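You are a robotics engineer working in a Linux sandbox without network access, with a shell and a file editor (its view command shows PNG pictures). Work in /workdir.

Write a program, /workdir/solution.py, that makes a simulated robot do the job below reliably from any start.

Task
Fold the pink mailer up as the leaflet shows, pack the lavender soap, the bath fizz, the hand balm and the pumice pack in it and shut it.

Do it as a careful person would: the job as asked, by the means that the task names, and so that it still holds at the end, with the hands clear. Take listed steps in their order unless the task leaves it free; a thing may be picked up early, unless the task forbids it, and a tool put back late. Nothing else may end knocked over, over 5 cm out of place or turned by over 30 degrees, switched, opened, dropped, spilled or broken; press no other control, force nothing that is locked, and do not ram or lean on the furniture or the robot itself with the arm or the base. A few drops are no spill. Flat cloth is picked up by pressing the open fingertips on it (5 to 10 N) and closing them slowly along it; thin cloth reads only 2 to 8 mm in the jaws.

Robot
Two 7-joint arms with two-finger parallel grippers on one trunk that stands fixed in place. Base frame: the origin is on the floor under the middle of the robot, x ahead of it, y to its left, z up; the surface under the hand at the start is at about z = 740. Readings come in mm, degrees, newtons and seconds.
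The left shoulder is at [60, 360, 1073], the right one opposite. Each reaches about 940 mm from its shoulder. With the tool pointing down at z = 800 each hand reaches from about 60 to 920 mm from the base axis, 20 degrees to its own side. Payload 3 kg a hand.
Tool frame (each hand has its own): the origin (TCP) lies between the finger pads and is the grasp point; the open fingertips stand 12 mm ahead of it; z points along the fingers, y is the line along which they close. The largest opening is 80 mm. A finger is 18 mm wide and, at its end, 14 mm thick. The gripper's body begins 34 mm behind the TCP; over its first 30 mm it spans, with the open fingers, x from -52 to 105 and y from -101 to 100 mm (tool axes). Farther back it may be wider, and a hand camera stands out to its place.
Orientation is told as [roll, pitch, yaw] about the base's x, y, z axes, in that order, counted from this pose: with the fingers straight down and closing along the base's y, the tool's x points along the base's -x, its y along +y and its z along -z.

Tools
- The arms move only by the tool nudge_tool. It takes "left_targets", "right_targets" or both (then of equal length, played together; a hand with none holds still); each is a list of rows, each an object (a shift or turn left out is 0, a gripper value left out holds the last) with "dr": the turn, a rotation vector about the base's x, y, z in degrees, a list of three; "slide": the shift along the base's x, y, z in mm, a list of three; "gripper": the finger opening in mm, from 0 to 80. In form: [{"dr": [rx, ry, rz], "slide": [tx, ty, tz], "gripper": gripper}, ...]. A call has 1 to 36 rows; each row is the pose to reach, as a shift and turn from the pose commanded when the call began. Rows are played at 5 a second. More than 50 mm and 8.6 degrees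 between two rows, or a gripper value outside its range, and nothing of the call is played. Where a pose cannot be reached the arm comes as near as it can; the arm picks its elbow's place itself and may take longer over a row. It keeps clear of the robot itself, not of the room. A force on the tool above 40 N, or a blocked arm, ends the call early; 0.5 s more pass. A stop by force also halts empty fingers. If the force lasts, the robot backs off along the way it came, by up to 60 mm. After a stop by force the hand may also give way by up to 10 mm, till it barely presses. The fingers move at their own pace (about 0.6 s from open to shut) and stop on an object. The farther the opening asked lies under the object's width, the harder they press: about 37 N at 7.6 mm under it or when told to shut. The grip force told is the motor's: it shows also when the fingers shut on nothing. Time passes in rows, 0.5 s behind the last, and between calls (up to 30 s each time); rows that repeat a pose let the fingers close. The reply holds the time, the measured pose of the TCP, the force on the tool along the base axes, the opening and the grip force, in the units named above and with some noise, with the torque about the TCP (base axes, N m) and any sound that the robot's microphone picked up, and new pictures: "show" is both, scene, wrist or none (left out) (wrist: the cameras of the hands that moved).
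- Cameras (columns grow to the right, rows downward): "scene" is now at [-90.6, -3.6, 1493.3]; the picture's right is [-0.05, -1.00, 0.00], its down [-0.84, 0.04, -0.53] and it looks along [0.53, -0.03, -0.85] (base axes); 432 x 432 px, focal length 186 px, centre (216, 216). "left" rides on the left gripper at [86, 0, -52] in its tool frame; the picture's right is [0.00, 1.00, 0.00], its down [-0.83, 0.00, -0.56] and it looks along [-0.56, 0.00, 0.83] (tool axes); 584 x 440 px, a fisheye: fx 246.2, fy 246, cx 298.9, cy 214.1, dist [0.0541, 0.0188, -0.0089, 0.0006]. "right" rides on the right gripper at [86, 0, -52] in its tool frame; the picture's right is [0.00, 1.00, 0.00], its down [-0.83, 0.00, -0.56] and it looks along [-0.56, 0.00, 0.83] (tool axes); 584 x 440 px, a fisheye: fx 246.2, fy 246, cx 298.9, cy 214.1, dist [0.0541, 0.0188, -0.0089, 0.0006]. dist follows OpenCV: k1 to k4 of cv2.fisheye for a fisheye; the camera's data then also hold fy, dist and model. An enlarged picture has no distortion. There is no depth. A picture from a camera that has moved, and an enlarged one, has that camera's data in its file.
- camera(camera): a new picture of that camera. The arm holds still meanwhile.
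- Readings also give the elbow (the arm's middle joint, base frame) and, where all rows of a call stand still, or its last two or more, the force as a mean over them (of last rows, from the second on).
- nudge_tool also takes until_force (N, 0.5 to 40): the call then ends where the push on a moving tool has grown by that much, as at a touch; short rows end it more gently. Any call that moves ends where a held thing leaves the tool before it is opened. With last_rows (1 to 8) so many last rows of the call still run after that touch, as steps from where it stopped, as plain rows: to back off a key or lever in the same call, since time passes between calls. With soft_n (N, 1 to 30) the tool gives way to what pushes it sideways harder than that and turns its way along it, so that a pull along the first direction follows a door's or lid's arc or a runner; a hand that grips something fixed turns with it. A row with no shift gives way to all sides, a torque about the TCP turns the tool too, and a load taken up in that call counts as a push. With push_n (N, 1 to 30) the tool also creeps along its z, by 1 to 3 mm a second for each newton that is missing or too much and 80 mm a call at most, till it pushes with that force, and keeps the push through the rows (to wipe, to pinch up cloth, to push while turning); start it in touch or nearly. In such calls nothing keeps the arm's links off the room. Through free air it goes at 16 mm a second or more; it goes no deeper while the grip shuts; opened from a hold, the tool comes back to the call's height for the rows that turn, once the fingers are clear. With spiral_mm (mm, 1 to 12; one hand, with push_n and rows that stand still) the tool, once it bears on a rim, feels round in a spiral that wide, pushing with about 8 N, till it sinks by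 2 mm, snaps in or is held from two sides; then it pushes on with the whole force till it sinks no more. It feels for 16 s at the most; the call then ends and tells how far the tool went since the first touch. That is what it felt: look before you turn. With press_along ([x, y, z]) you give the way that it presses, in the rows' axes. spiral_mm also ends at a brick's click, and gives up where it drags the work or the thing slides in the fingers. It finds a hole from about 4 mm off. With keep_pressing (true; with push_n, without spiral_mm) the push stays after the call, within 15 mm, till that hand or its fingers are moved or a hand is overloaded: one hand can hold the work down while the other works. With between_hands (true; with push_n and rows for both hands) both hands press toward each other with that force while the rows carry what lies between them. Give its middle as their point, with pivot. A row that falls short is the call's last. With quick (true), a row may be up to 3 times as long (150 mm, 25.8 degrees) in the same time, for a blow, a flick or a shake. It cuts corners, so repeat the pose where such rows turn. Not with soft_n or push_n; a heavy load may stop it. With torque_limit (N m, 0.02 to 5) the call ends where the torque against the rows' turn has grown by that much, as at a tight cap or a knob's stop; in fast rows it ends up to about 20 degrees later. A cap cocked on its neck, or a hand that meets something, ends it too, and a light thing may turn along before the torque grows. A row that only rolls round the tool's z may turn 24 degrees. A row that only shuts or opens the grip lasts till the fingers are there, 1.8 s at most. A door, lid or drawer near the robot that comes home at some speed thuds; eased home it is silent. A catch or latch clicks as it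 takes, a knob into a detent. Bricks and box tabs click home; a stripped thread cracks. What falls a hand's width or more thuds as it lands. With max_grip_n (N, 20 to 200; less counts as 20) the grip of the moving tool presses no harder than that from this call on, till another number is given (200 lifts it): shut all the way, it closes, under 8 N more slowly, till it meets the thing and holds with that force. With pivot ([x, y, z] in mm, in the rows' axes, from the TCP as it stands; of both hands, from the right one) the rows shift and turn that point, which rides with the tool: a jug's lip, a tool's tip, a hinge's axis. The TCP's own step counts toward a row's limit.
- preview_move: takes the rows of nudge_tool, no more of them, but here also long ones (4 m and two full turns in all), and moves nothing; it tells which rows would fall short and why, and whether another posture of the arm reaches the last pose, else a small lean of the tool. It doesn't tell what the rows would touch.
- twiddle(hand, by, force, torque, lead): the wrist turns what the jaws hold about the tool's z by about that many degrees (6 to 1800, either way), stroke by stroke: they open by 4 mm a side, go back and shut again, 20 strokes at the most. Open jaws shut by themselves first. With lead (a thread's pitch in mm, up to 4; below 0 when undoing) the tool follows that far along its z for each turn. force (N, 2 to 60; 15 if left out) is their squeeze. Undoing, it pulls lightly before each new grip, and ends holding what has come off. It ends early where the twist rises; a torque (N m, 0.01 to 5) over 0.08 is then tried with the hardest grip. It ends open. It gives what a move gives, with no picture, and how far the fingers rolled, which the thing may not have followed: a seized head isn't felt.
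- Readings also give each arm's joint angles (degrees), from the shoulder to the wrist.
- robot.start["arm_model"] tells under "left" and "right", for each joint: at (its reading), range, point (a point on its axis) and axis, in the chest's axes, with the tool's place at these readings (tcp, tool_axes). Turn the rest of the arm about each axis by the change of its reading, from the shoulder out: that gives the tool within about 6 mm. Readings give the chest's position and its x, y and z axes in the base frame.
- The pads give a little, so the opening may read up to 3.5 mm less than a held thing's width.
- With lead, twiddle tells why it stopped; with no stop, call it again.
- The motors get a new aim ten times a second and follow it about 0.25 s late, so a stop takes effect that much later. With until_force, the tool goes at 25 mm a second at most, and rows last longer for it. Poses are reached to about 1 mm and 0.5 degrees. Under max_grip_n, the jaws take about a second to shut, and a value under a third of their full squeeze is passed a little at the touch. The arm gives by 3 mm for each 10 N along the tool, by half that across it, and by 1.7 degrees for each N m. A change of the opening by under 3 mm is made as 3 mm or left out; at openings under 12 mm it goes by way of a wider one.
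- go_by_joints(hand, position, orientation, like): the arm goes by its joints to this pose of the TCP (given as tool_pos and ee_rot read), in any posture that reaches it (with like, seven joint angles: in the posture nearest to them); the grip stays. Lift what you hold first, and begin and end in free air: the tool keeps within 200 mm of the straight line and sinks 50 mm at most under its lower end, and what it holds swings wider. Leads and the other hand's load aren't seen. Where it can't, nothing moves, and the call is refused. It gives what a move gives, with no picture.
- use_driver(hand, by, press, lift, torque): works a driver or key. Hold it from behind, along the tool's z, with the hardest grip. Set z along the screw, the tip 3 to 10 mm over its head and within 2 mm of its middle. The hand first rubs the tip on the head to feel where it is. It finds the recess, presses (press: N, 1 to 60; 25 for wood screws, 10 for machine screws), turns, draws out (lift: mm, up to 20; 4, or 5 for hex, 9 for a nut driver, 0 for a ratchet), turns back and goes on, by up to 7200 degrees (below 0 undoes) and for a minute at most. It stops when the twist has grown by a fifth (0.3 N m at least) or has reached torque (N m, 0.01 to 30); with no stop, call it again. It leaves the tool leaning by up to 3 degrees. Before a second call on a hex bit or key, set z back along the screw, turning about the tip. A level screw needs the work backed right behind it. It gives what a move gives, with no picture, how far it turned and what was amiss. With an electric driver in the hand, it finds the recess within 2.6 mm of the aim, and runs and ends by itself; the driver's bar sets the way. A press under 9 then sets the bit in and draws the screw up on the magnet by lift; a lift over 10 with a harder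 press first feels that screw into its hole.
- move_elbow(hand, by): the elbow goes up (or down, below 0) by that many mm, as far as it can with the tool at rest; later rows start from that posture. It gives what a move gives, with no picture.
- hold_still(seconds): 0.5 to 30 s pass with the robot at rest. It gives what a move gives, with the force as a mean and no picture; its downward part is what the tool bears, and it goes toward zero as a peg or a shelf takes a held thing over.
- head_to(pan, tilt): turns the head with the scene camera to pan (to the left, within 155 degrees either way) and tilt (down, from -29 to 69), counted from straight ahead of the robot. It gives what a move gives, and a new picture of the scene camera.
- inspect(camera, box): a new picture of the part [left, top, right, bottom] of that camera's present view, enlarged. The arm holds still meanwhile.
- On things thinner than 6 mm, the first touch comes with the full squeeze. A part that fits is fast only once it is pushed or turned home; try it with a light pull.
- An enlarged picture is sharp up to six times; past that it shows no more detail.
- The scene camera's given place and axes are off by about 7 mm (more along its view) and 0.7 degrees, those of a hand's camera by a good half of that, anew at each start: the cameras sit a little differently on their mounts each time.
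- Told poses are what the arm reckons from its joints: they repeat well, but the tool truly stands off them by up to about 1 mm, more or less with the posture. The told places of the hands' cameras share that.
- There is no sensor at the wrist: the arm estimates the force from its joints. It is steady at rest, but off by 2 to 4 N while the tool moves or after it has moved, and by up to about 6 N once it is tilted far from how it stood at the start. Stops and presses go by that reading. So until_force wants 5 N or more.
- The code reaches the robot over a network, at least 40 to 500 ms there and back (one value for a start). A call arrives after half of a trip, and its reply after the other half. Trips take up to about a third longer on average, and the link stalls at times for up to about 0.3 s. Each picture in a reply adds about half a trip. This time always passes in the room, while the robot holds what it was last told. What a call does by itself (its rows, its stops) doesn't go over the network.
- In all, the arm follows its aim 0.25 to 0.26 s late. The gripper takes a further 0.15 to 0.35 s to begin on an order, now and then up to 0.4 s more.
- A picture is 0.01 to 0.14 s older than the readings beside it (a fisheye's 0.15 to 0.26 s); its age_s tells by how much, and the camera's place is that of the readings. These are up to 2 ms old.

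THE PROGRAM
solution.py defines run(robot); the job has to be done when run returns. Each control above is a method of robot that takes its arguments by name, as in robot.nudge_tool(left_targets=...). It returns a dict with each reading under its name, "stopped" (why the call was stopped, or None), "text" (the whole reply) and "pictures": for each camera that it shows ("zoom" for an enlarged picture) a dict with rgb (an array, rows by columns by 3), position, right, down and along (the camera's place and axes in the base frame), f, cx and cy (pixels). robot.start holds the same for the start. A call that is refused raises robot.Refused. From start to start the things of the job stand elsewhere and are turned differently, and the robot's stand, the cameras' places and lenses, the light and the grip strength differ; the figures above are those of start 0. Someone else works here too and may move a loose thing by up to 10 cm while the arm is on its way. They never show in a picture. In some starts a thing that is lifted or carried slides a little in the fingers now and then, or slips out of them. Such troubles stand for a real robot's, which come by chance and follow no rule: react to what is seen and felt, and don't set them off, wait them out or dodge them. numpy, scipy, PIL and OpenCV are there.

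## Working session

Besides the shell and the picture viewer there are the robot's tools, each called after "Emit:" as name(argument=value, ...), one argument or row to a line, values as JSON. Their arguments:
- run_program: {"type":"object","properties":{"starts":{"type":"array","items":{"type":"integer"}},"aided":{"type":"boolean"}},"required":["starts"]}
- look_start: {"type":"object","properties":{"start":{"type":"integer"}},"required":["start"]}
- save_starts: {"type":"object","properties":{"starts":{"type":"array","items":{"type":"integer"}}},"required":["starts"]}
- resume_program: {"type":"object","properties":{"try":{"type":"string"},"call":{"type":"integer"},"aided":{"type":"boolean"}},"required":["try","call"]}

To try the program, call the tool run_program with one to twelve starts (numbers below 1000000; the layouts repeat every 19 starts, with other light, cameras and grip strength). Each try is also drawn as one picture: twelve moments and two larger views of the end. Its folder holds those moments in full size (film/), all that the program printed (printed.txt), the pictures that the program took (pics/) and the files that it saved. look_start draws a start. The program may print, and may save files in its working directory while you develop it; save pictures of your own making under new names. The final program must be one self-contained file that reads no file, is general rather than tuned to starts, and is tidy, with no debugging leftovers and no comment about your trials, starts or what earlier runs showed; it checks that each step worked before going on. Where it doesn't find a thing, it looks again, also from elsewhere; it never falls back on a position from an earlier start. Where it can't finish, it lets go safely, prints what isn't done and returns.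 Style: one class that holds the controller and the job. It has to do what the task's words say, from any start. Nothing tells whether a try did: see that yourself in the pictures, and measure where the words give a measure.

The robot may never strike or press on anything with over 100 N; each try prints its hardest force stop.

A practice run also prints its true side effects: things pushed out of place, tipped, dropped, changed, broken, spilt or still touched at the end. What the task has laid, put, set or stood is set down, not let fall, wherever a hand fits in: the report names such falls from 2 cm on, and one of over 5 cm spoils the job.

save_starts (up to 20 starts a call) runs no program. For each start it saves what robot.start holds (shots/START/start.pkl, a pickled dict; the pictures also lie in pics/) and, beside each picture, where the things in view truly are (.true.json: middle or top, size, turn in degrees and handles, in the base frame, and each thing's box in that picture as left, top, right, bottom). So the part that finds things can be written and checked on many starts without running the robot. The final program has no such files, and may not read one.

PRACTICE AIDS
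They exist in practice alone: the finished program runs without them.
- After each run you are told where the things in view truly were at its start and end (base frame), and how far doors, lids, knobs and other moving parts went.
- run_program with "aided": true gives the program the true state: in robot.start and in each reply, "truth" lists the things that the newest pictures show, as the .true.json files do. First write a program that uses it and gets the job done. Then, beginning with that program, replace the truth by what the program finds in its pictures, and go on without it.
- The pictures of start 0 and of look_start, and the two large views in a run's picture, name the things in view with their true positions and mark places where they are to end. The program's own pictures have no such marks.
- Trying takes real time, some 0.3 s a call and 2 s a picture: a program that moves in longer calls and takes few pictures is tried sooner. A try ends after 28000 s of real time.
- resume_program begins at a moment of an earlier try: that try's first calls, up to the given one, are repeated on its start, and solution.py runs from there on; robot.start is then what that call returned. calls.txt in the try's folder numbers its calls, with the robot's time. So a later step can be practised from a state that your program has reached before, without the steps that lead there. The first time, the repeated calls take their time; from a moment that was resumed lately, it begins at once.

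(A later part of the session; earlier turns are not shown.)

View /workdir/runs/069_start13/film.png

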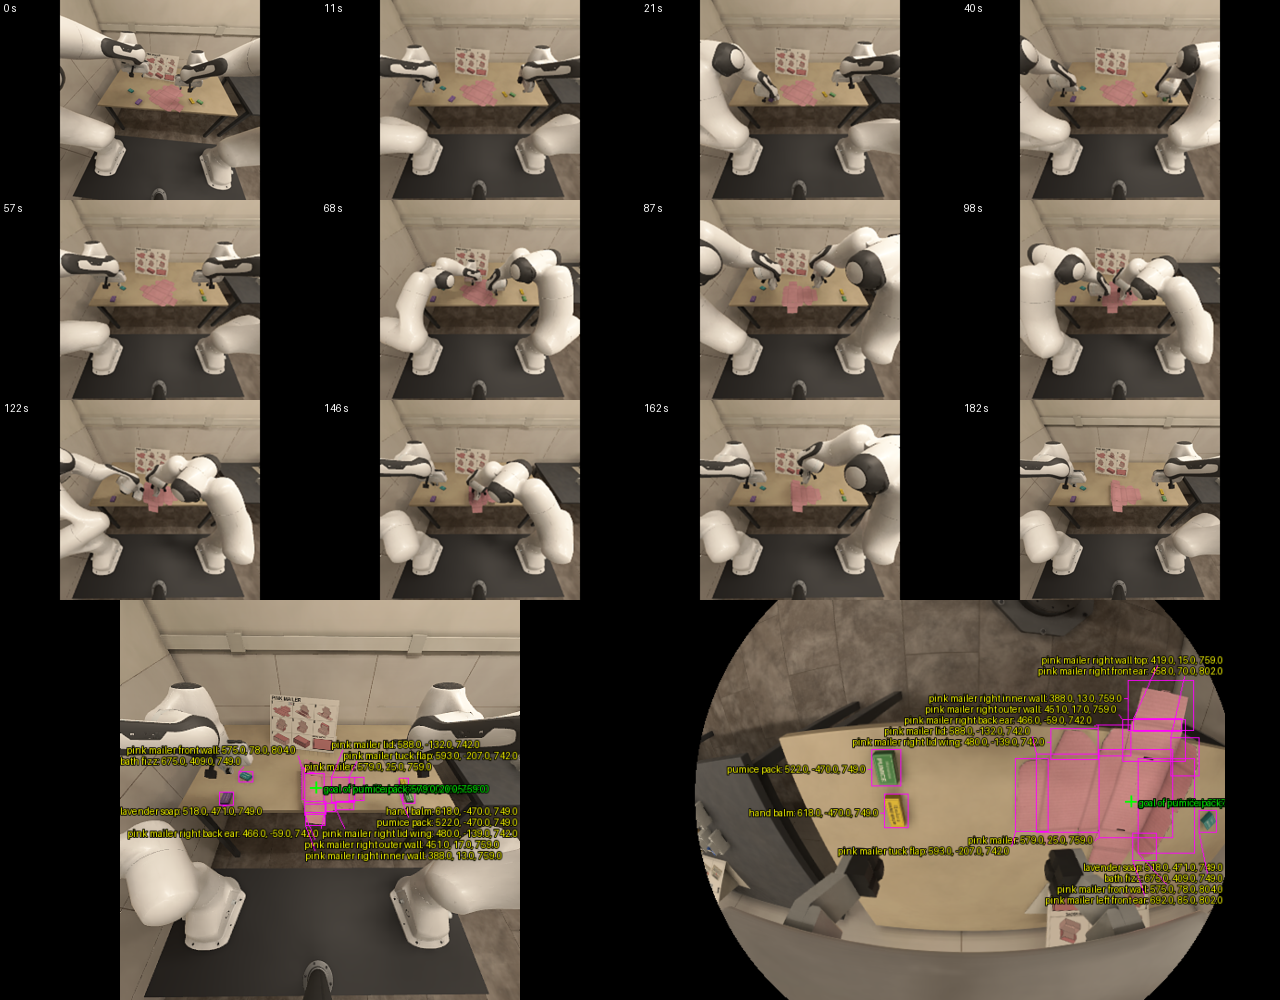

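```bash
cd /workdir; ls; wc src/*; cat mk.sh exp.sh; cat src/a_head.py
```

```text
__pycache__
dev
exp.sh
mk.sh
pics
runs
shots
solution.py
src
start0
survey.py
  286  1758 12481 src/a_head.py
  151   844  7672 src/b_move.py
  266  1928 16471 src/c_see.py
  532  3031 26791 src/d_job.py
   94   534  6823 src/z_dev.py
 1329  8095 70238 total
# sh mk.sh [final]
cat src/a_head.py src/b_move.py src/c_see.py src/d_job.py > solution.py
[ "$1" = final ] || cat src/z_dev.py >> solution.py
# sh exp.sh RUNDIR sKK expfile : solution = sources + dev tail + experiment with the state of that step
cat src/a_head.py src/b_move.py src/c_see.py src/d_job.py src/z_dev.py > solution.py
echo "STATE0='$(base64 -w0 runs/$1/$2.pkl)'" >> solution.py
cat >> solution.py <<'EOP'
def setup(robot):
    p=Proxy(robot); s=Dev(p); st=pickle.loads(base64.b64decode(STATE0)); s.__dict__.update({k:st[k] for k in STATE if k in st}); s.mirror(s.sign)
    p.truth={x['name'].replace('pink mailer ',''):x for x in robot.start.get('truth',[])}
    return s
EOP
cat $3 >> solution.py
"""Folds the pink mailer, packs the four gifts into it and shuts it.

Lengths are in mm, angles in degrees. The mailer's frame has its origin on the table under the
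middle of the base, X along the front wall and Y toward the lid. Most steps are written for one
side and mirrored in X for the other.
"""
import itertools
import re
from functools import partial

import cv2
import numpy as np
from scipy.ndimage import maximum_filter1d
from scipy.spatial.transform import Rotation

TABLE = 740.0
HALF = 1.4  # half the card's thickness
SIDE = {'left': 1, 'right': -1}
SHOULDER = np.array([60, 360])
X_AXIS, Y_AXIS, UP = np.eye(3)
DOWN = np.diag([-1.0, 1.0, -1.0])
MIRROR_X, MIRROR_Y = np.diag([-1.0, 1, 1, 1]), np.diag([1.0, -1, 1, 1])

# name: length, width, hue and least strength of its colour against the table's
GIFTS = {'lavender soap': (70, 44, 76, .36), 'bath fizz': (62, 40, 168, .3),
         'hand balm': (72, 30, -87, .28), 'pumice pack': (60, 36, -155, .2)}
GIFT_HEIGHT = 18
# name: X of its place in the box, and its layer
SLOTS = {'lavender soap': (-34, 0), 'bath fizz': (34, 0), 'hand balm': (-34, 1), 'pumice pack': (34, 1)}

# x, y (to the hand's own side), height and inward turn of the places to look from; the first is home.
LOOKOUTS = [(430, 330, 280, 0), (430, 330, 260, 90), (500, 470, 260, 0), (400, 200, 300, 0)]
HOME_POSTURE = [5, -25, 0, 148, 0, 57, 5]

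# A camera's error: shift (mm) and turn (mrad) in its own axes, and how far pink bleeds over an edge (px).
MOUNT_DOUBT = {'scene': (6, 6, 11, 10, 10, 10, .5), 'left': (4, 4, 6, 6, 6, 6, .5), 'right': (4, 4, 6, 6, 6, 6, .5)}
WOBBLE = {'scene': (0, 0, 0, .1, .1, 0, .1), 'left': (.4, .4, .4, 2, 2, 2, .15), 'right': (.4, .4, .4, 2, 2, 2, .15)}


def sin(a):
    return np.sin(np.radians(a))


def cos(a):
    return np.cos(np.radians(a))


def wrap(a):
    return (a + 180) % 360 - 180


def unit(v):
    v = np.asarray(v, float)
    return v / (np.linalg.norm(v, axis=-1, keepdims=True) + 1e-12)


def turn(axis, angle):
    return Rotation.from_rotvec(unit(axis) * angle, degrees=True).as_matrix()


def frame(position=(0, 0, 0), axes=np.eye(3)):
    M = np.eye(4)
    M[:3, 3], M[:3, :3] = position, axes
    return M


def about(point, axis, angle):
    R = turn(axis, angle)
    return frame(point - R @ np.asarray(point, float), R)


def on_table(x, y, yaw):
    return frame((x, y, TABLE), turn(UP, yaw))


def moved(M, points):
    return np.asarray(points, float) @ M[:3, :3].T + M[:3, 3]


def upright(x, y, height, yaw=0, lean=0):
    """The tool pointing down, its fingertips this high over the table; it may lean away from its camera."""
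    return frame((x, y, TABLE + height), turn(UP, yaw) @ turn(Y_AXIS, lean) @ DOWN) @ frame((0, 0, -12))


def elbow_room(x, y, yaw):
    """The lean that spares the arm folding up too tightly here, and the wrist's distance from the shoulder with it."""
    out, way = np.array([x, y]) - SHOULDER * (1, np.sign(y)), np.array([cos(yaw), sin(yaw)])
    lean = np.copysign(np.clip((350 - np.linalg.norm(out)) / 3, 0, 25), out @ way)
    return lean, np.linalg.norm(out + 219 * sin(lean) * way)


def pointing(target, way=-UP, camera=-Y_AXIS, spot=(0, 0, 12)):
    """The tool with a spot of its own at the target, its fingers along the way, its camera to that side."""
    z = unit(way)
    x = unit(camera - z * (z @ camera))
    axes = np.c_[x, np.cross(z, x), z]
    return frame(target - axes @ spot, axes)


def leaning(x, y, z, tilt, facing=1, spot=(-7.5, 0, 11.5)):
    """The fingers' edge at a point, set to push along Y (or against it), the hand leaning back from it."""
    return pointing((x, y, z), (0, facing * sin(tilt), -cos(tilt)), -facing * Y_AXIS, spot)


def on_front(height, angle=90, x=-70):
    """The fingers astride the front wall, which stands at this angle."""
    return about((0, -51.6, HALF), X_AXIS, 90 - angle) @ pointing((x, -51.6, height), camera=-X_AXIS)


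def on_lid(back, lid, out=0, down=0):
    """The fingers astride the lid's corner between tuck and wing, or this far out from it."""
    way = np.array([cos(37), -sin(37), 0])
    return (frame(-down * UP) @ about((0, 51.6, HALF), X_AXIS, back) @ about((0, 109.4, HALF), X_AXIS, lid)
            @ pointing((-72, 195, HALF) - out * way, way, np.cross(way, UP)))


def on_wing(x, y, z=108):
    """The fingers reaching in from the mailer's end, to either side of the upright lid."""
    return pointing((x, y, z), (-cos(20), 0, -sin(20)), -UP)


def one_finger(x, y, z, tilt=0):
    """The inner finger of the wide open hand at a point."""
    return pointing((x, y, z), (0, sin(tilt), -cos(tilt)), spot=(0, 47, 12))


def ear_sweep(wall, height, tilt, stations):
    """One finger pushing the ear of the front (-1) or back (1) wall through these angles, at these radii."""
    poses = []
    for angle, radius in stations:
        normal = np.array([-sin(angle), cos(angle)])
        x, y = radius * np.array([cos(angle), sin(angle)]) - HALF * normal - np.clip(4 * normal, -1, 1) * (7, 9)
        poses.append(one_finger(94.9 + x, wall * (51.6 - y), height, tilt))
    return poses


def at_side(x, z, tilt=0, gap=0, thick=14):
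    """The inner finger's tip, or its outer face, at a point of the side flap, and the opening to go with it."""
    return pointing((x, -10, z), (-sin(tilt), 0, -cos(tilt)), spot=(0, gap / 2 + thick, 12)), gap


def blend(start, end, hand, count):
    """Poses from start to end, with the wrist turning the way that keeps it within its range."""
    ends, middle = [], -85 * SIDE[hand]
    for M in (start, end):
        axis = np.cross(-UP, M[:3, 2])
        lean = unit(axis) * np.arctan2(np.linalg.norm(axis), -M[2, 2])
        level = Rotation.from_rotvec(-lean).as_matrix() @ M[:3, :3] @ DOWN
        ends.append([*M[:3, 3], *lean, middle + wrap(np.degrees(np.arctan2(level[1, 0], level[0, 0])) - middle)])
    return [frame(v[:3], Rotation.from_rotvec(v[3:6]).as_matrix() @ turn(UP, v[6]) @ DOWN)
            for v in np.linspace(*ends, count + 1)[1:]]


def difference(start, end):
    """The shift and the turn (a rotation vector) from one pose to another."""
    return end[:3, 3] - start[:3, 3], Rotation.from_matrix(end[:3, :3] @ start[:3, :3].T).as_rotvec(degrees=True)


def rows_needed(start, end, hand, step):
    poses = [start] + blend(start, end, hand, 8)
    shift, angle = np.max([np.linalg.norm(difference(a, b), axis=1) for a, b in zip(poses, poses[1:])], 0)
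    return int(np.ceil(max(8 * shift / step, angle, 1) - 1e-6))


def need(condition, trouble):
    if not condition:
        raise RuntimeError(trouble)


def blank():
    """The flat card. name: (parent, outline, kinds of its edges); the first edge is the panel's hinge.

    An edge is a fold (f), a cut (c), a cut with a notch or tab in its middle (n), or never seen (-).
    """
    half = {
        'outer': ('base', [(98.3, 53.7), (98.3, -53.7), (156.3, -53.7), (156.3, 53.7)], 'fcfc'),
        'top': ('outer*', [(156.3, 51), (156.3, -51), (163, -51), (163, 51)], 'f-f-'),
        'inner': ('top*', [(163, 49.3), (163, -49.3), (220.7, -46.7), (220.7, 46.7)], 'fcnc'),
        'front ear': ('front', [(94.9, -55.5), (94.9, -108.4), (118.5, -106.1), (143.5, -91.8), (143.5, -55.5)], 'fcccc'),
        'back ear': ('back', [(94.9, 108.9), (94.9, 55.5), (143.5, 55.5), (143.5, 91.8), (118.5, 106.5)], 'fcccc'),
        'wing': ('lid', [(86.9, 204.3), (86.9, 113), (104, 117), (112, 123), (125, 137), (137, 155.5), (137, 186.9)],
                 'fcccccc')}
    panels = {
        'base': (None, [(-98.3, -51.6), (98.3, -51.6), (98.3, 51.6), (-98.3, 51.6)], '----'),
        'front': ('base', [(95.5, -51.6), (-95.5, -51.6), (-95.5, -109.9), (95.5, -109.9)], 'ffnf'),
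        'back': ('base', [(-95.5, 51.6), (95.5, 51.6), (95.5, 109.4), (-95.5, 109.4)], 'ff-f'),
        'lid': ('back', [(-88, 109.4), (88, 109.4), (88, 209.1), (-88, 209.1)], 'ffff'),
        'tuck': ('lid', [(-83.7, 209.1), (83.7, 209.1), (83.7, 241), (80.7, 251.6), (72.7, 259.6), (62, 262.6),
                         (-62, 262.6), (-72.7, 259.6), (-80.7, 251.6), (-83.7, 241)], 'fccccccccc')}
    for name, (parent, outline, kinds) in half.items():
        panels[name + '+'] = parent.replace('*', '+'), outline, kinds
        outline = [(-x, y) for x, y in outline[1::-1] + outline[:1:-1]]
        panels[name + '-'] = parent.replace('*', '-'), outline, kinds[0] + kinds[:0:-1]
    return {name: (parent, np.c_[outline, np.full(len(outline), HALF)], kinds)
            for name, (parent, outline, kinds) in panels.items()}


PANELS = blank()
NAMES = list(PANELS)


def edge_samples(step=7):
    """Points along the card's edges: panel number, place, direction of the edge, whether it is cut."""
    rows = []
    for k, (_, outline, kinds) in enumerate(PANELS.values()):
        for a, b, kind in zip(outline, np.roll(outline, -1, 0), kinds):
            length = np.linalg.norm(b - a)
            count = max(int(length / step), 1)
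            rows += [(k, a + (b - a) * t, unit(b - a), kind != 'f') for t in (np.arange(count) + .5) / count
                     if kind != '-' and not (kind == 'n' and abs(t - .5) * length < 15)]
    return [np.array(column) for column in zip(*rows)]


EDGE_PANEL, EDGE_POINT, EDGE_WAY, EDGE_CUT = edge_samples()


def carried_by(name):
    """Numbers of the panels that turn with this panel's hinge."""
    return [NAMES.index(name)] + [k for child in NAMES if PANELS[child][0] == name for k in carried_by(child)]


def unfold(place, folds):
    """Each panel's move from the flat card to the base frame."""
    frames = {}
    for name, (parent, outline, _) in PANELS.items():
        frames[name] = frames[parent] if parent else on_table(*place)
        if folds.get(name):
            frames[name] = frames[name] @ about(outline[0], outline[1] - outline[0], folds[name])
    return np.array(list(frames.values()))


def first_hit(frames, eye, points):
    """How far beyond each point the ray from the eye first meets the card."""
    nearest = np.full(len(points), np.inf)
    for M, (_, outline, _) in zip(frames, PANELS.values()):
        start, ray = (eye - M[:3, 3]) @ M[:3, :3], unit(points - eye) @ M[:3, :3]
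        reach = (HALF - start[2]) / (ray[:, 2] + 1e-9)
        spot = start[:2] + reach[:, None] * ray[:, :2]
        normals = (np.roll(outline, -1, 0) - outline)[:, 1::-1] * [1, -1]
        inside = (spot @ normals.T <= (normals * outline[:, :2]).sum(1)).all(1) & (reach > 0)
        nearest = np.where(inside, np.minimum(nearest, reach), nearest)
    return nearest - np.linalg.norm(points - eye, axis=1)


def project(view, points):
    """Pixels of base-frame points; view['error'] is the camera's shift (mm) and turn (mrad) on its mount."""
    p = (points - view['position']) @ view['axes'].T - view['error'][:3]
    x, y, z = np.moveaxis(p + np.cross(view['error'][3:6] / 1000, p), -1, 0)
    if view.get('model') == 'fisheye':
        radius = np.hypot(x, y) + 1e-9
        angle = np.minimum(np.arctan2(radius, z), 1.6)
        scale = angle * np.polyval([*view['dist'][::-1], 1], angle ** 2) / radius
    else:
        scale = 1 / np.maximum(z, 1)
    return np.stack([view['cx'] + view['f'] * x * scale, view['cy'] + view.get('fy', view['f']) * y * scale], -1) - .5


def eye_of(view):
    return view['position'] + view['error'][:3] @ view['axes']


def sample(image, pixels, outside=0):
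    shape, pixels = pixels.shape[:-1], pixels.astype(np.float32).reshape(len(pixels), -1, 2)
    values = cv2.remap(image, pixels, None, cv2.INTER_LINEAR, borderValue=(outside,) * 4)
    return values.reshape(shape + image.shape[2:])


def plane(xs, ys, z=TABLE):
    return np.stack([*np.meshgrid(xs, ys, indexing='ij'), np.full((len(xs), len(ys)), z)], -1)


def chroma(rgb):
    logs = np.log(rgb.astype(np.float32) + 6)
    return np.stack([logs[..., 0] - logs[..., 1], logs[..., 2] - logs[..., 1], logs[..., 1]], -1)


def rays_of(view, pixels):
    """The inverse of project: the direction that each pixel looks in."""
    xy = (pixels + .5 - (view['cx'], view['cy'])) / (view['f'], view.get('fy', view['f']))
    radius = np.linalg.norm(xy, axis=1, keepdims=True)
    angle = np.arctan(radius)
    if view.get('model') == 'fisheye':
        angles = np.linspace(0, 1.6, 161)
        angle = np.interp(radius, angles * np.polyval([*view['dist'][::-1], 1], angles ** 2), angles)
    rays = np.c_[unit(xy) * np.sin(angle), np.cos(angle)]
    return (rays - np.cross(view['error'][3:6] / 1000, rays)) @ view['axes']
```

```bash
cd /workdir; cat src/b_move.py
```

```text
class MailerPacker:
    def __init__(self, robot):
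        self.robot, self.reply, self.clicks, self.held = robot, robot.start, 0, None
        self.aim = {hand: self.pose(hand) for hand in SIDE}
        self.mounts = {camera: np.zeros(7) for camera in MOUNT_DOUBT}
        self.trust = np.diag(1 / np.ravel(list(MOUNT_DOUBT.values())) ** 2)
        self.beige, self.gifts, self.picked_at = {}, {}, {}
        self.place, self.folds, self.doubt = np.zeros(3), {}, {}
        self.mirror(1)

    # Moving

    def pose(self, hand):
        rotation = Rotation.from_euler('xyz', self.reply[hand + '_ee_rot'], degrees=True)
        return frame(self.reply[hand + '_tool_pos'], rotation.as_matrix() @ DOWN)

    def play(self, paths, step=45, retries=2, **options):
        """Moves hands through their poses together; a pose may be paired with a finger opening.

        Returns whether a touch that was asked for ended the move. The move goes on after a passing
        jolt, and after a fold has given way between moving fingers. Any other stop is an error.
        """
        rows = {hand: [(self.aim[hand], None)] for hand in paths}
        for stations in zip(*paths.values()):
            goals = {hand: goal if isinstance(goal, tuple) else (goal, rows[hand][-1][1])
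                     for hand, goal in zip(paths, stations)}
            count = max(rows_needed(rows[hand][-1][0], goal, hand, step) for hand, (goal, _) in goals.items())
            for hand, (goal, opening) in goals.items():
                rows[hand] += [(pose, opening) for pose in blend(rows[hand][-1][0], goal, hand, count)]
        idle = {hand: [aim] for hand, aim in self.aim.items() if hand not in paths}
        for first in range(1, max(map(len, rows.values())), 36):
            stop = self.send({hand: rows[hand][first:first + 36] for hand in rows}, options)
            if stop:
                jolt = 'passed its limit' in stop and 'other arm' not in stop
                if 'as was asked' in stop or jolt and 'until_force' in options:
                    return True
                where = re.search(r'row (\d+) \((\w+) hand', stop)
                need(where and retries, stop)
                rest = {hand: rows[hand][min(first + int(where[1]), len(rows[hand])) - 1:] for hand in rows}
                need(jolt or 'left the tool' in stop and where[2] in rest and rest[where[2]][0][1] is not None, stop)
                if idle:
                    self.play(idle, step=2, retries=0)
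                return self.play(rest, step, retries - 1, **options)
        return False

    def send(self, rows, options):
        """Plays one call's rows, and returns why it was stopped, if it was."""
        targets = {hand + '_targets': [] for hand in rows}
        for hand in rows:
            for pose, opening in rows[hand]:
                slide, dr = np.round(difference(self.aim[hand], pose), 3).tolist()
                targets[hand + '_targets'].append(
                    dict(slide=slide, dr=dr, **({} if opening is None else {'gripper': float(opening)})))
        self.reply = self.robot.nudge_tool(**targets, **options)
        text = self.reply['text']
        self.clicks += text.count('click')
        stops = [line for line in text.splitlines() if 'commanded pose' in line]
        if stops or self.reply['stopped']:
            self.aim = {hand: self.pose(hand) for hand in SIDE}
            return ' '.join(stops) or self.reply['stopped']
        short = [hand for hand in rows if hand + ' hand out of reach' in text]
        self.aim.update({hand: self.pose(hand) if hand in short else rows[hand][-1][0] for hand in rows})
        for hand in short:
            miss = np.linalg.norm(difference(self.aim[hand], rows[hand][-1][0]), axis=1)
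            need(miss.max() < 8, f'the {hand} hand could not reach its pose')
        return None

    def mirror(self, sign):
        """Sets which hand holds the mailer from its -X end, and which one works on its +X end."""
        self.sign, self.end = sign, '+' if sign > 0 else '-'
        self.holder, self.worker = list(SIDE)[::sign]

    def mirrored(self, pose):
        return pose if self.sign > 0 else MIRROR_X @ pose @ MIRROR_Y

    def local(self, pose):
        return self.mirrored(np.linalg.inv(on_table(*self.place)) @ pose)

    def together(self, paths, **options):
        """As play, for poses in the mailer's frame."""
        def placed(pose):
            if isinstance(pose, tuple):
                return placed(pose[0]), pose[1]
            return on_table(*self.place) @ self.mirrored(pose)
        return self.play({hand: [placed(pose) for pose in path] for hand, path in paths.items()}, **options)

    def slip(self, by):
        """Notes that the mailer has been pushed this far toward its lid."""
        self.place = self.place + by * np.array([-sin(self.place[2]), cos(self.place[2]), 0])

    def move(self, hand, *poses, **options):
        return self.together({hand: poses}, **options)

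    def rise(self, hand, by, **options):
        return self.play({hand: [frame(by * UP) @ self.aim[hand]]}, **options)

    def grip(self, hand, opening, force=200):
        self.play({hand: [(self.aim[hand], opening)]}, max_grip_n=force)
        return self.reply[hand + '_width']

    def pinch(self, hand, what):
        need(1 < self.grip(hand, 0) < 7, f'the {what} is not between the fingers')
        self.held = what

    def tip_height(self, hand):
        return moved(self.pose(hand), (0, 0, 12))[2] - TABLE

    def touch(self, hand):
        """Lowers the hand till it touches, and returns its fingertips' height there."""
        for _ in range(3):
            touched = self.rise(hand, -6 - self.tip_height(hand), step=1.5, until_force=6)
            if self.tip_height(hand) < 9:
                break
        need(touched, 'the table was not felt')
        return self.tip_height(hand)

    def wait(self, seconds):
        self.reply = self.robot.hold_still(seconds=seconds)

    def stand(self, lookout, hands=SIDE):
        x, y, height, inward = lookout
        self.play({hand: [upright(x, y * SIDE[hand], height, -inward * SIDE[hand])] for hand in hands})

    def home(self, *hands):
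        """Brings the hands home, and an elbow that has wandered off back to its usual place."""
        self.stand(LOOKOUTS[0], hands or SIDE)
        for hand in hands or SIDE:
            if abs(self.reply[hand + '_joint angles'][2]) > 30:
                self.reply = self.robot.go_by_joints(hand=hand, position=self.aim[hand][:3, 3].tolist(),
                                                     orientation=[0, 0, 0], like=HOME_POSTURE)

    def let_go(self):
        """Puts back a gift that is still held, draws the opened hands back, and takes them up and home."""
        self.held = None
        for hand in (self.worker, self.holder):
            for _ in range(2):
                try:
                    place = self.picked_at.pop(hand, None)
                    if place is not None and self.reply[hand + '_width'] > 20:
                        self.rise(hand, 80 - self.tip_height(hand))
                        self.play({hand: [frame(lift * UP) @ place for lift in (73, 13, 0)]})
                    if self.tip_height(hand) < 230:
                        self.grip(hand, min(self.reply[hand + '_width'] + 16, 80))
                        self.play({hand: [self.aim[hand] @ frame((0, 0, -55))]}, step=15)
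                        self.play({hand: [frame((0, 25 * SIDE[hand], 240 - self.tip_height(hand))) @ self.aim[hand]]})
                    self.home(hand)
                    break
                except (RuntimeError, self.robot.Refused):
                    continue
```

```bash
cd /workdir; cat src/c_see.py
```

```text
    # Seeing

    def view(self, camera, picture):
        """A picture with its colours taken against the table's, and a map of how pink each pixel is."""
        view = dict(picture, camera=camera, error=self.mounts[camera],
                    axes=np.array([picture[k] for k in ('right', 'down', 'along')]))
        view['colour'] = chroma(cv2.GaussianBlur(picture['rgb'], (0, 0), .6))
        if camera not in self.beige:
            table = sample(view['colour'], project(view, plane(np.arange(430, 650, 4), np.arange(-520, 520, 4))), 9)
            table = table[table[..., 2] < 9]
            table = table[table[:, 1] < np.percentile(table[:, 1], 20) + .06]
            self.beige[camera] = np.median(table, 0)
        view['colour'] -= self.beige[camera]
        red, blue = view['colour'][..., 0], view['colour'][..., 1]
        view['pink'] = np.clip(red / .17, 0, 1) * np.clip((blue + .12) / .08, 0, 1) * np.clip((.5 - blue) / .1, 0, 1)
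        return view

    def snap(self, camera):
        return self.view(camera, self.robot.camera(camera=camera)['pictures'][camera])

    def zoom(self, points, margin=9):
        """The scene camera's enlarged view of these points."""
        pixels, size = project(self.scene, points), len(self.scene['rgb'])
        half = min(np.ptp(pixels, axis=0).max() / 2 + margin, size / 2)
        centre = np.clip((pixels.min(0) + pixels.max(0)) / 2, half, size - half)
        box = [int(v) for v in (*(centre - half), *(centre + half))]
        return self.view('scene', self.robot.inspect(camera='scene', box=box)['pictures']['zoom'])

    def edges(self, view, frames, which=slice(None)):
        """The card's edges that this view should show as a step from pink to something else."""
        eye, M = eye_of(view), frames[EDGE_PANEL[which]]
        points = np.einsum('nij,nj->ni', M[:, :3, :3], EDGE_POINT[which]) + M[:, :3, 3]
        way, face = np.einsum('nij,nj->ni', M[:, :3, :3], EDGE_WAY[which]), M[:, :3, 2]
        out, sight = np.cross(way, face), unit(eye - points)
        facing, edge_on = (face * sight).sum(1), (out * sight).sum(1)
        points = points + HALF * np.sign(facing)[:, None] * face
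        across = unit(np.cross(way, sight)) * np.sign(facing)[:, None]
        hidden, beyond = first_hit(frames, eye, np.r_[points, points + 5 * across]).reshape(2, -1)
        cut_face = EDGE_CUT[which] & (edge_on > .3) & (beyond > -3)
        points += HALF * (~EDGE_CUT[which])[:, None] * out
        pixels = project(view, points)
        slope = np.stack([project(view, points + axis) - pixels for axis in np.eye(3)], -1)
        along = unit(np.einsum('nij,nj->ni', slope, way))
        normal = along[:, ::-1] * [1, -1]
        size = (np.einsum('nij,nj->ni', slope, across) * normal).sum(1)
        normal *= np.sign(size)[:, None]
        pixels += view['error'][6] * normal
        centre = (view['cx'], view['cy'])
        framed = (pixels > 4).all(1) & (pixels < np.array(view['pink'].shape[::-1]) - 5).all(1)
        if view['camera'] != 'scene':
            framed &= (np.linalg.norm(pixels - centre, axis=1) < 285) & (pixels[:, 1] < 370)
        keep = framed & (hidden > -2) & (np.abs(facing) > .2) & (cut_face | np.isinf(beyond))
        return dict(panel=EDGE_PANEL[which][keep], points=points[keep], pixels=pixels[keep], along=along[keep],
                    normal=normal[keep], size=np.abs(size[keep]), rate=np.einsum('ni,nij->nj', normal, slope)[keep])

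    def steps(self, view, edges, reach):
        """How sharply the pink ends at each whole pixel within reach across each edge."""
        offsets = (np.arange(-reach - 2, reach + 3)[:, None, None] * edges['normal'][:, None, None]
                   + np.array([-2, 0, 2])[:, None] * edges['along'][:, None, None])
        if not len(offsets):
            return np.zeros((0, 2 * reach + 1))
        pink = sample(view['pink'], edges['pixels'][:, None, None] + offsets, np.nan).mean(2)
        return np.nan_to_num(np.clip(pink[:, 1:-3] - pink[:, 3:-1] + .3 * (pink[:, :-4] - pink[:, 4:]), 0, None))

    def place_rates(self, edges):
        """Pixels that each edge moves across itself for a unit of the mailer's x, y and yaw."""
        arm = edges['points'][:, :2] - self.place[:2]
        rate = edges['rate']
        return np.c_[rate[:, :2], np.radians(rate[:, 1] * arm[:, 0] - rate[:, 0] * arm[:, 1])]

    def hunt(self, view):
        """Finds the mailer anywhere on the table by its pink outline in the scene camera."""
        xs, ys, eye = np.arange(60, 1000, 4.), np.arange(-640, 640, 4.), eye_of(view)
        pink = np.nan_to_num(sample(view['pink'], project(view, plane(xs, ys)), np.nan), nan=.4) - .4
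        best = -np.inf
        for yaw in range(-180, 180, 4):
            shadow = np.zeros((241, 241), np.uint8)
            for M, (_, outline, _) in zip(unfold((*self.place[:2], yaw), self.folds), PANELS.values()):
                corners = moved(M, outline) - eye
                corners = eye[:2] + corners[:, :2] * (TABLE - eye[2]) / corners[:, 2:] - self.place[:2]
                cv2.fillConvexPoly(shadow, np.round(corners[:, ::-1] / 4 + 120).astype(np.int32), 1)
            score = cv2.filter2D(pink, -1, shadow.astype(np.float32), borderType=cv2.BORDER_CONSTANT)
            if score.max() > best:
                row, column = np.unravel_index(score.argmax(), score.shape)
                best, found = score.max(), np.array([xs[row], ys[column], yaw])
        self.place = found

    def slide(self, views, reach):
        """Shifts and turns the mailer's place, within reach, to where its surer edges fit best."""
        frames = unfold(self.place, self.folds)
        unsure = [k for name, doubt in self.doubt.items() if doubt > 8 for k in carried_by(name)]
        span = np.linspace(-1, 1, 15)
        grid = np.stack(np.meshgrid(span, span, span / 3), -1).reshape(-1, 3) * reach
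        score = -.01 * np.linalg.norm(grid * [1, 1, 3], axis=1)
        for view in views:
            edges = self.edges(view, frames, ~np.isin(EDGE_PANEL, unsure))
            pixels = int(3 * reach) + 4
            steps = maximum_filter1d(np.minimum(self.steps(view, edges, pixels), .8), int(reach / 8) * 2 + 3)
            steps = cv2.blur(steps, (3, 1)) if len(steps) else steps
            index = np.round(self.place_rates(edges) @ grid.T + pixels).astype(int)
            score += np.take_along_axis(steps, np.clip(index, 0, 2 * pixels), 1).sum(0)
        self.place = self.place + grid[score.argmax()]

    def swing(self, views, name, doubt):
        """Turns one hinge, within the doubt, to where the edges that it carries fit best."""
        which = np.isin(EDGE_PANEL, carried_by(name))
        angles, scores = self.folds.get(name, 0) + np.linspace(-doubt, doubt, int(doubt / 2) * 2 + 1), []
        for angle in angles:
            frames = unfold(self.place, {**self.folds, name: angle})
            scores.append(sum((np.minimum(self.steps(view, self.edges(view, frames, which), 2).max(1), .8) - .15).sum()
                              for view in views))
        self.folds[name] = angles[np.argmax(scores)]

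    def refine(self, views, learn):
        """Least squares on the place, the doubtful hinges and, with learn, the cameras' mounts."""
        names, count = list(self.doubt), 3 + len(self.doubt)
        prior = np.zeros((count + 21, count + 21))
        prior[:count, :count] = np.diag(1 / np.r_[30, 30, 10, list(self.doubt.values())] ** 2)
        prior[count:, count:] = self.trust if learn else np.eye(21) * 1e8
        change = np.zeros(count + 21)
        for reach in (12, 12, 8, 5, 3, 3, 3) if learn else (5, 4, 3, 3):
            frames, normal, pull, hits = unfold(self.place, self.folds), prior.copy(), -prior @ change, []
            for view in views:
                edges = self.edges(view, frames)
                steps, offsets = self.steps(view, edges, reach + 1), np.arange(-reach, reach + 1)
                peak = (steps[:, 1:-1] * np.exp(-.5 * (offsets / reach) ** 2)).argmax(1)
                before, top, after = (steps[np.arange(len(peak)), peak + k] for k in range(3))
                gap = offsets[peak] + np.clip((after - before) / np.maximum(4 * top - 2 * (before + after), 1e-3), -.5, .5)
                rates = np.zeros((len(gap), count + 21))
                rates[:, :3] = self.place_rates(edges)
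                for k, name in enumerate(names):
                    a, b = moved(frames[NAMES.index(name)], PANELS[name][1][:2])
                    speed = np.radians(np.cross(unit(b - a), edges['points'] - a))
                    rates[:, 3 + k] = (speed * edges['rate']).sum(1) * np.isin(edges['panel'], carried_by(name))
                first, ray = count + 7 * list(self.mounts).index(view['camera']), edges['points'] - eye_of(view)
                rates[:, first:first + 3] = -edges['rate'] @ view['axes'].T
                rates[:, first + 3:first + 6] = np.cross(ray, edges['rate']) @ view['axes'].T / 1000
                rates[:, first + 6] = 1
                spread = np.hypot(.6, .7 * edges['size'])
                weight = (top > .35) / (1 + (gap / (spread * max(reach / 3, 1))) ** 2) ** 2 / spread ** 2
                mount = rates[:, first:first + 7] * WOBBLE[view['camera']]
                weighted = np.c_[rates, gap] * weight[:, None]
                weighted -= (mount * weight[:, None]) @ np.linalg.solve(np.eye(7) + mount.T @ (mount * weight[:, None]), mount.T @ weighted)
                normal += rates.T @ weighted[:, :-1]
                pull += rates.T @ weighted[:, -1]
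                hits.append(np.c_[edges['panel'], (top > .35) & (np.abs(gap) < 1.7 * spread)])
            step = np.linalg.solve(normal, pull)
            change += step
            self.place = self.place + step[:3]
            self.folds.update({name: self.folds.get(name, 0) + step[3 + k] for k, name in enumerate(names)})
            for error, delta in zip(self.mounts.values(), step[count:].reshape(3, 7)):
                error += delta
        if learn:
            self.trust = np.linalg.inv(np.linalg.inv(normal)[count:, count:])
        self.hits = np.concatenate(hits)

    def fit(self, reach, least, learn):
        """Fits the card to fresh pictures. If too few of its edges show, all stays as it was."""
        before = self.place, dict(self.folds), self.trust, np.array(list(self.mounts.values()))
        corners = [moved(M, outline) for M, (_, outline, _) in zip(unfold(self.place, self.folds), PANELS.values())]
        self.views = [self.zoom(np.concatenate(corners))] + [self.snap(hand) for hand in SIDE]
        self.slide(self.views, reach)
        for name, doubt in self.doubt.items():
            if doubt > 4:
                self.swing(self.views, name, doubt)
        self.refine(self.views, learn)
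        if self.seen() > least:
            self.doubt = {name: min(doubt, 6) for name, doubt in self.doubt.items()}
            return True
        self.place, self.folds, self.trust, errors = before
        for error, old in zip(self.mounts.values(), errors):
            error[:] = old
        return False

    def seen(self, *names):
        """The share of these panels' expected edges (of all, with no name) that the last fit found."""
        hits = self.hits[np.isin(self.hits[:, 0], [NAMES.index(name) for name in names or NAMES]), 1]
        return hits.sum() / (len(hits) + 4)

    def expect(self, name, angle, doubt=0):
        """Notes where a hinge should now stand, and by how much the next look may correct that."""
        self.folds[name] = angle
        doubts = {**self.doubt, name: doubt}
        self.doubt = {name: doubts[name] for name in NAMES if doubts.get(name)}

    def look(self, learn=False):
        """With the hands at home: finds the mailer near where it was, else anywhere, else from elsewhere."""
        if self.place.any() and self.fit(28, .55, learn):
            return
        for lookout in LOOKOUTS:
            self.stand(lookout)
            self.hunt(self.snap('scene'))
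            if self.fit(20, .55, learn):
                return self.home()
        raise RuntimeError('the mailer is not to be seen')

    def glance(self, learn=False):
        """With the hands at work, and hiding part of it: corrects the mailer's place a little."""
        need(self.fit(14, .5 if learn else .25, learn), 'the mailer is not where it should be')

    def coloured(self, view, name):
        """Which pixels have this gift's colour."""
        _, _, hue, strength = GIFTS[name]
        along, across = np.moveaxis(view['colour'][..., :2] @ turn(UP, hue)[:2, :2], -1, 0)
        mask = ((along > strength) & (np.abs(across) < .4 * along)).astype(np.uint8)
        return cv2.morphologyEx(cv2.morphologyEx(mask, cv2.MORPH_CLOSE, np.ones((3, 3))), cv2.MORPH_OPEN, np.ones((2, 2)))

    def spot(self, views, name):
        """A gift's x, y and yaw on the table, from the view in which it best has its size; else None."""
        length, width = GIFTS[name][:2]
        found = []
        for view in views:
            mask, eye = self.coloured(view, name), eye_of(view)
            for blob in sorted(cv2.findContours(mask, cv2.RETR_EXTERNAL, cv2.CHAIN_APPROX_NONE)[0], key=len)[-4:]:
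                pixels = blob[:, 0].astype(float)
                rays = rays_of(view, pixels)
                whole = (pixels > 1).all() and (pixels < np.array(mask.shape[::-1]) - 2).all()
                if not whole or len(blob) < 20 or rays[:, 2].max() > -.15:
                    continue
                foot, top = (cv2.convexHull((eye + rays * (z - eye[2]) / rays[:, 2:])[:, :2].astype(np.float32))
                             for z in (TABLE, TABLE + GIFT_HEIGHT))
                area, both = cv2.intersectConvexConvex(foot, top)
                if area > .5 * length * width:
                    (x, y), (a, b), yaw = cv2.minAreaRect(both)
                    found.append((max(abs(max(a, b) - length), abs(min(a, b) - width)), x, y, yaw + 90 * (a < b)))
        return np.array(min(found)[1:]) if found and min(found)[0] < 12 else None

    def find_gifts(self, *names):
        for lookout in LOOKOUTS:
            self.stand(lookout)
            views = [self.zoom(plane((380, 800), (40 * side, 540 * side)).reshape(-1, 3)) for side in SIDE.values()]
            views += [self.snap(hand) for hand in SIDE]
            for name in set(names) - set(self.gifts):
                found = self.spot(views, name)
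                if found is not None:
                    self.gifts[name] = found
            if set(names) <= set(self.gifts):
                return self.home() if lookout != LOOKOUTS[0] else None
        raise RuntimeError(' and '.join(sorted(set(names) - set(self.gifts))) + ' not found')

    def survey(self):
        """Finds the table's near edge and the line on which the leaflet stands."""
        xs, ys = np.arange(150, 1050, 4.), np.arange(-600, 600, 4.)
        red, blue, light = np.moveaxis(sample(self.scene['colour'], project(self.scene, plane(xs, ys)), 9), -1, 0)
        table = (np.hypot(red, blue) < .09) & (light > -.45)
        white = (red < .06) & (blue > .07) & (blue < .35) & (light > -.25)
        self.edge = xs[np.argmax(np.convolve(table[:, 50:-50].mean(1) > .3, np.ones(8), 'valid') == 8)]
        likely, best = np.outer((xs > self.edge + 330) & (xs < self.edge + 680), np.abs(ys) < 250), -np.inf
        for angle in range(-30, 31, 2):
            M = cv2.getRotationMatrix2D((150, 160), angle, 1)
            paper, wood, there = (cv2.blur(cv2.warpAffine(mask.astype(np.float32), M, mask.shape[::-1]), size)
                                  for mask, size in ((white, (101, 5)), (table, (101, 5)), (likely, (1, 1))))
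            score = paper[5:] * (wood[:-5] + .5 - paper[:-5]) * there[5:]
            if score.max() > best:
                best, (row, column) = score.max(), np.unravel_index(score.argmax(), score.shape)
                ends = cv2.invertAffineTransform(M) @ [[column - 54, column + 54], [row + 2.5] * 2, [1, 1]]
                self.leaflet = np.c_[xs[0] + 4 * ends[1], ys[0] + 4 * ends[0]]

    def room(self, points):
        """How far these points stay clear of the leaflet."""
        a, b = self.leaflet
        way, offset = unit(b - a), np.asarray(points)[..., :2] - a
        ahead, along = offset @ (-way[1], way[0]), offset @ way
        aside = np.maximum(-along, along - np.linalg.norm(b - a))
        return np.where((ahead > 0) & (aside > 0), np.hypot(ahead, aside), np.maximum(ahead, aside))
```

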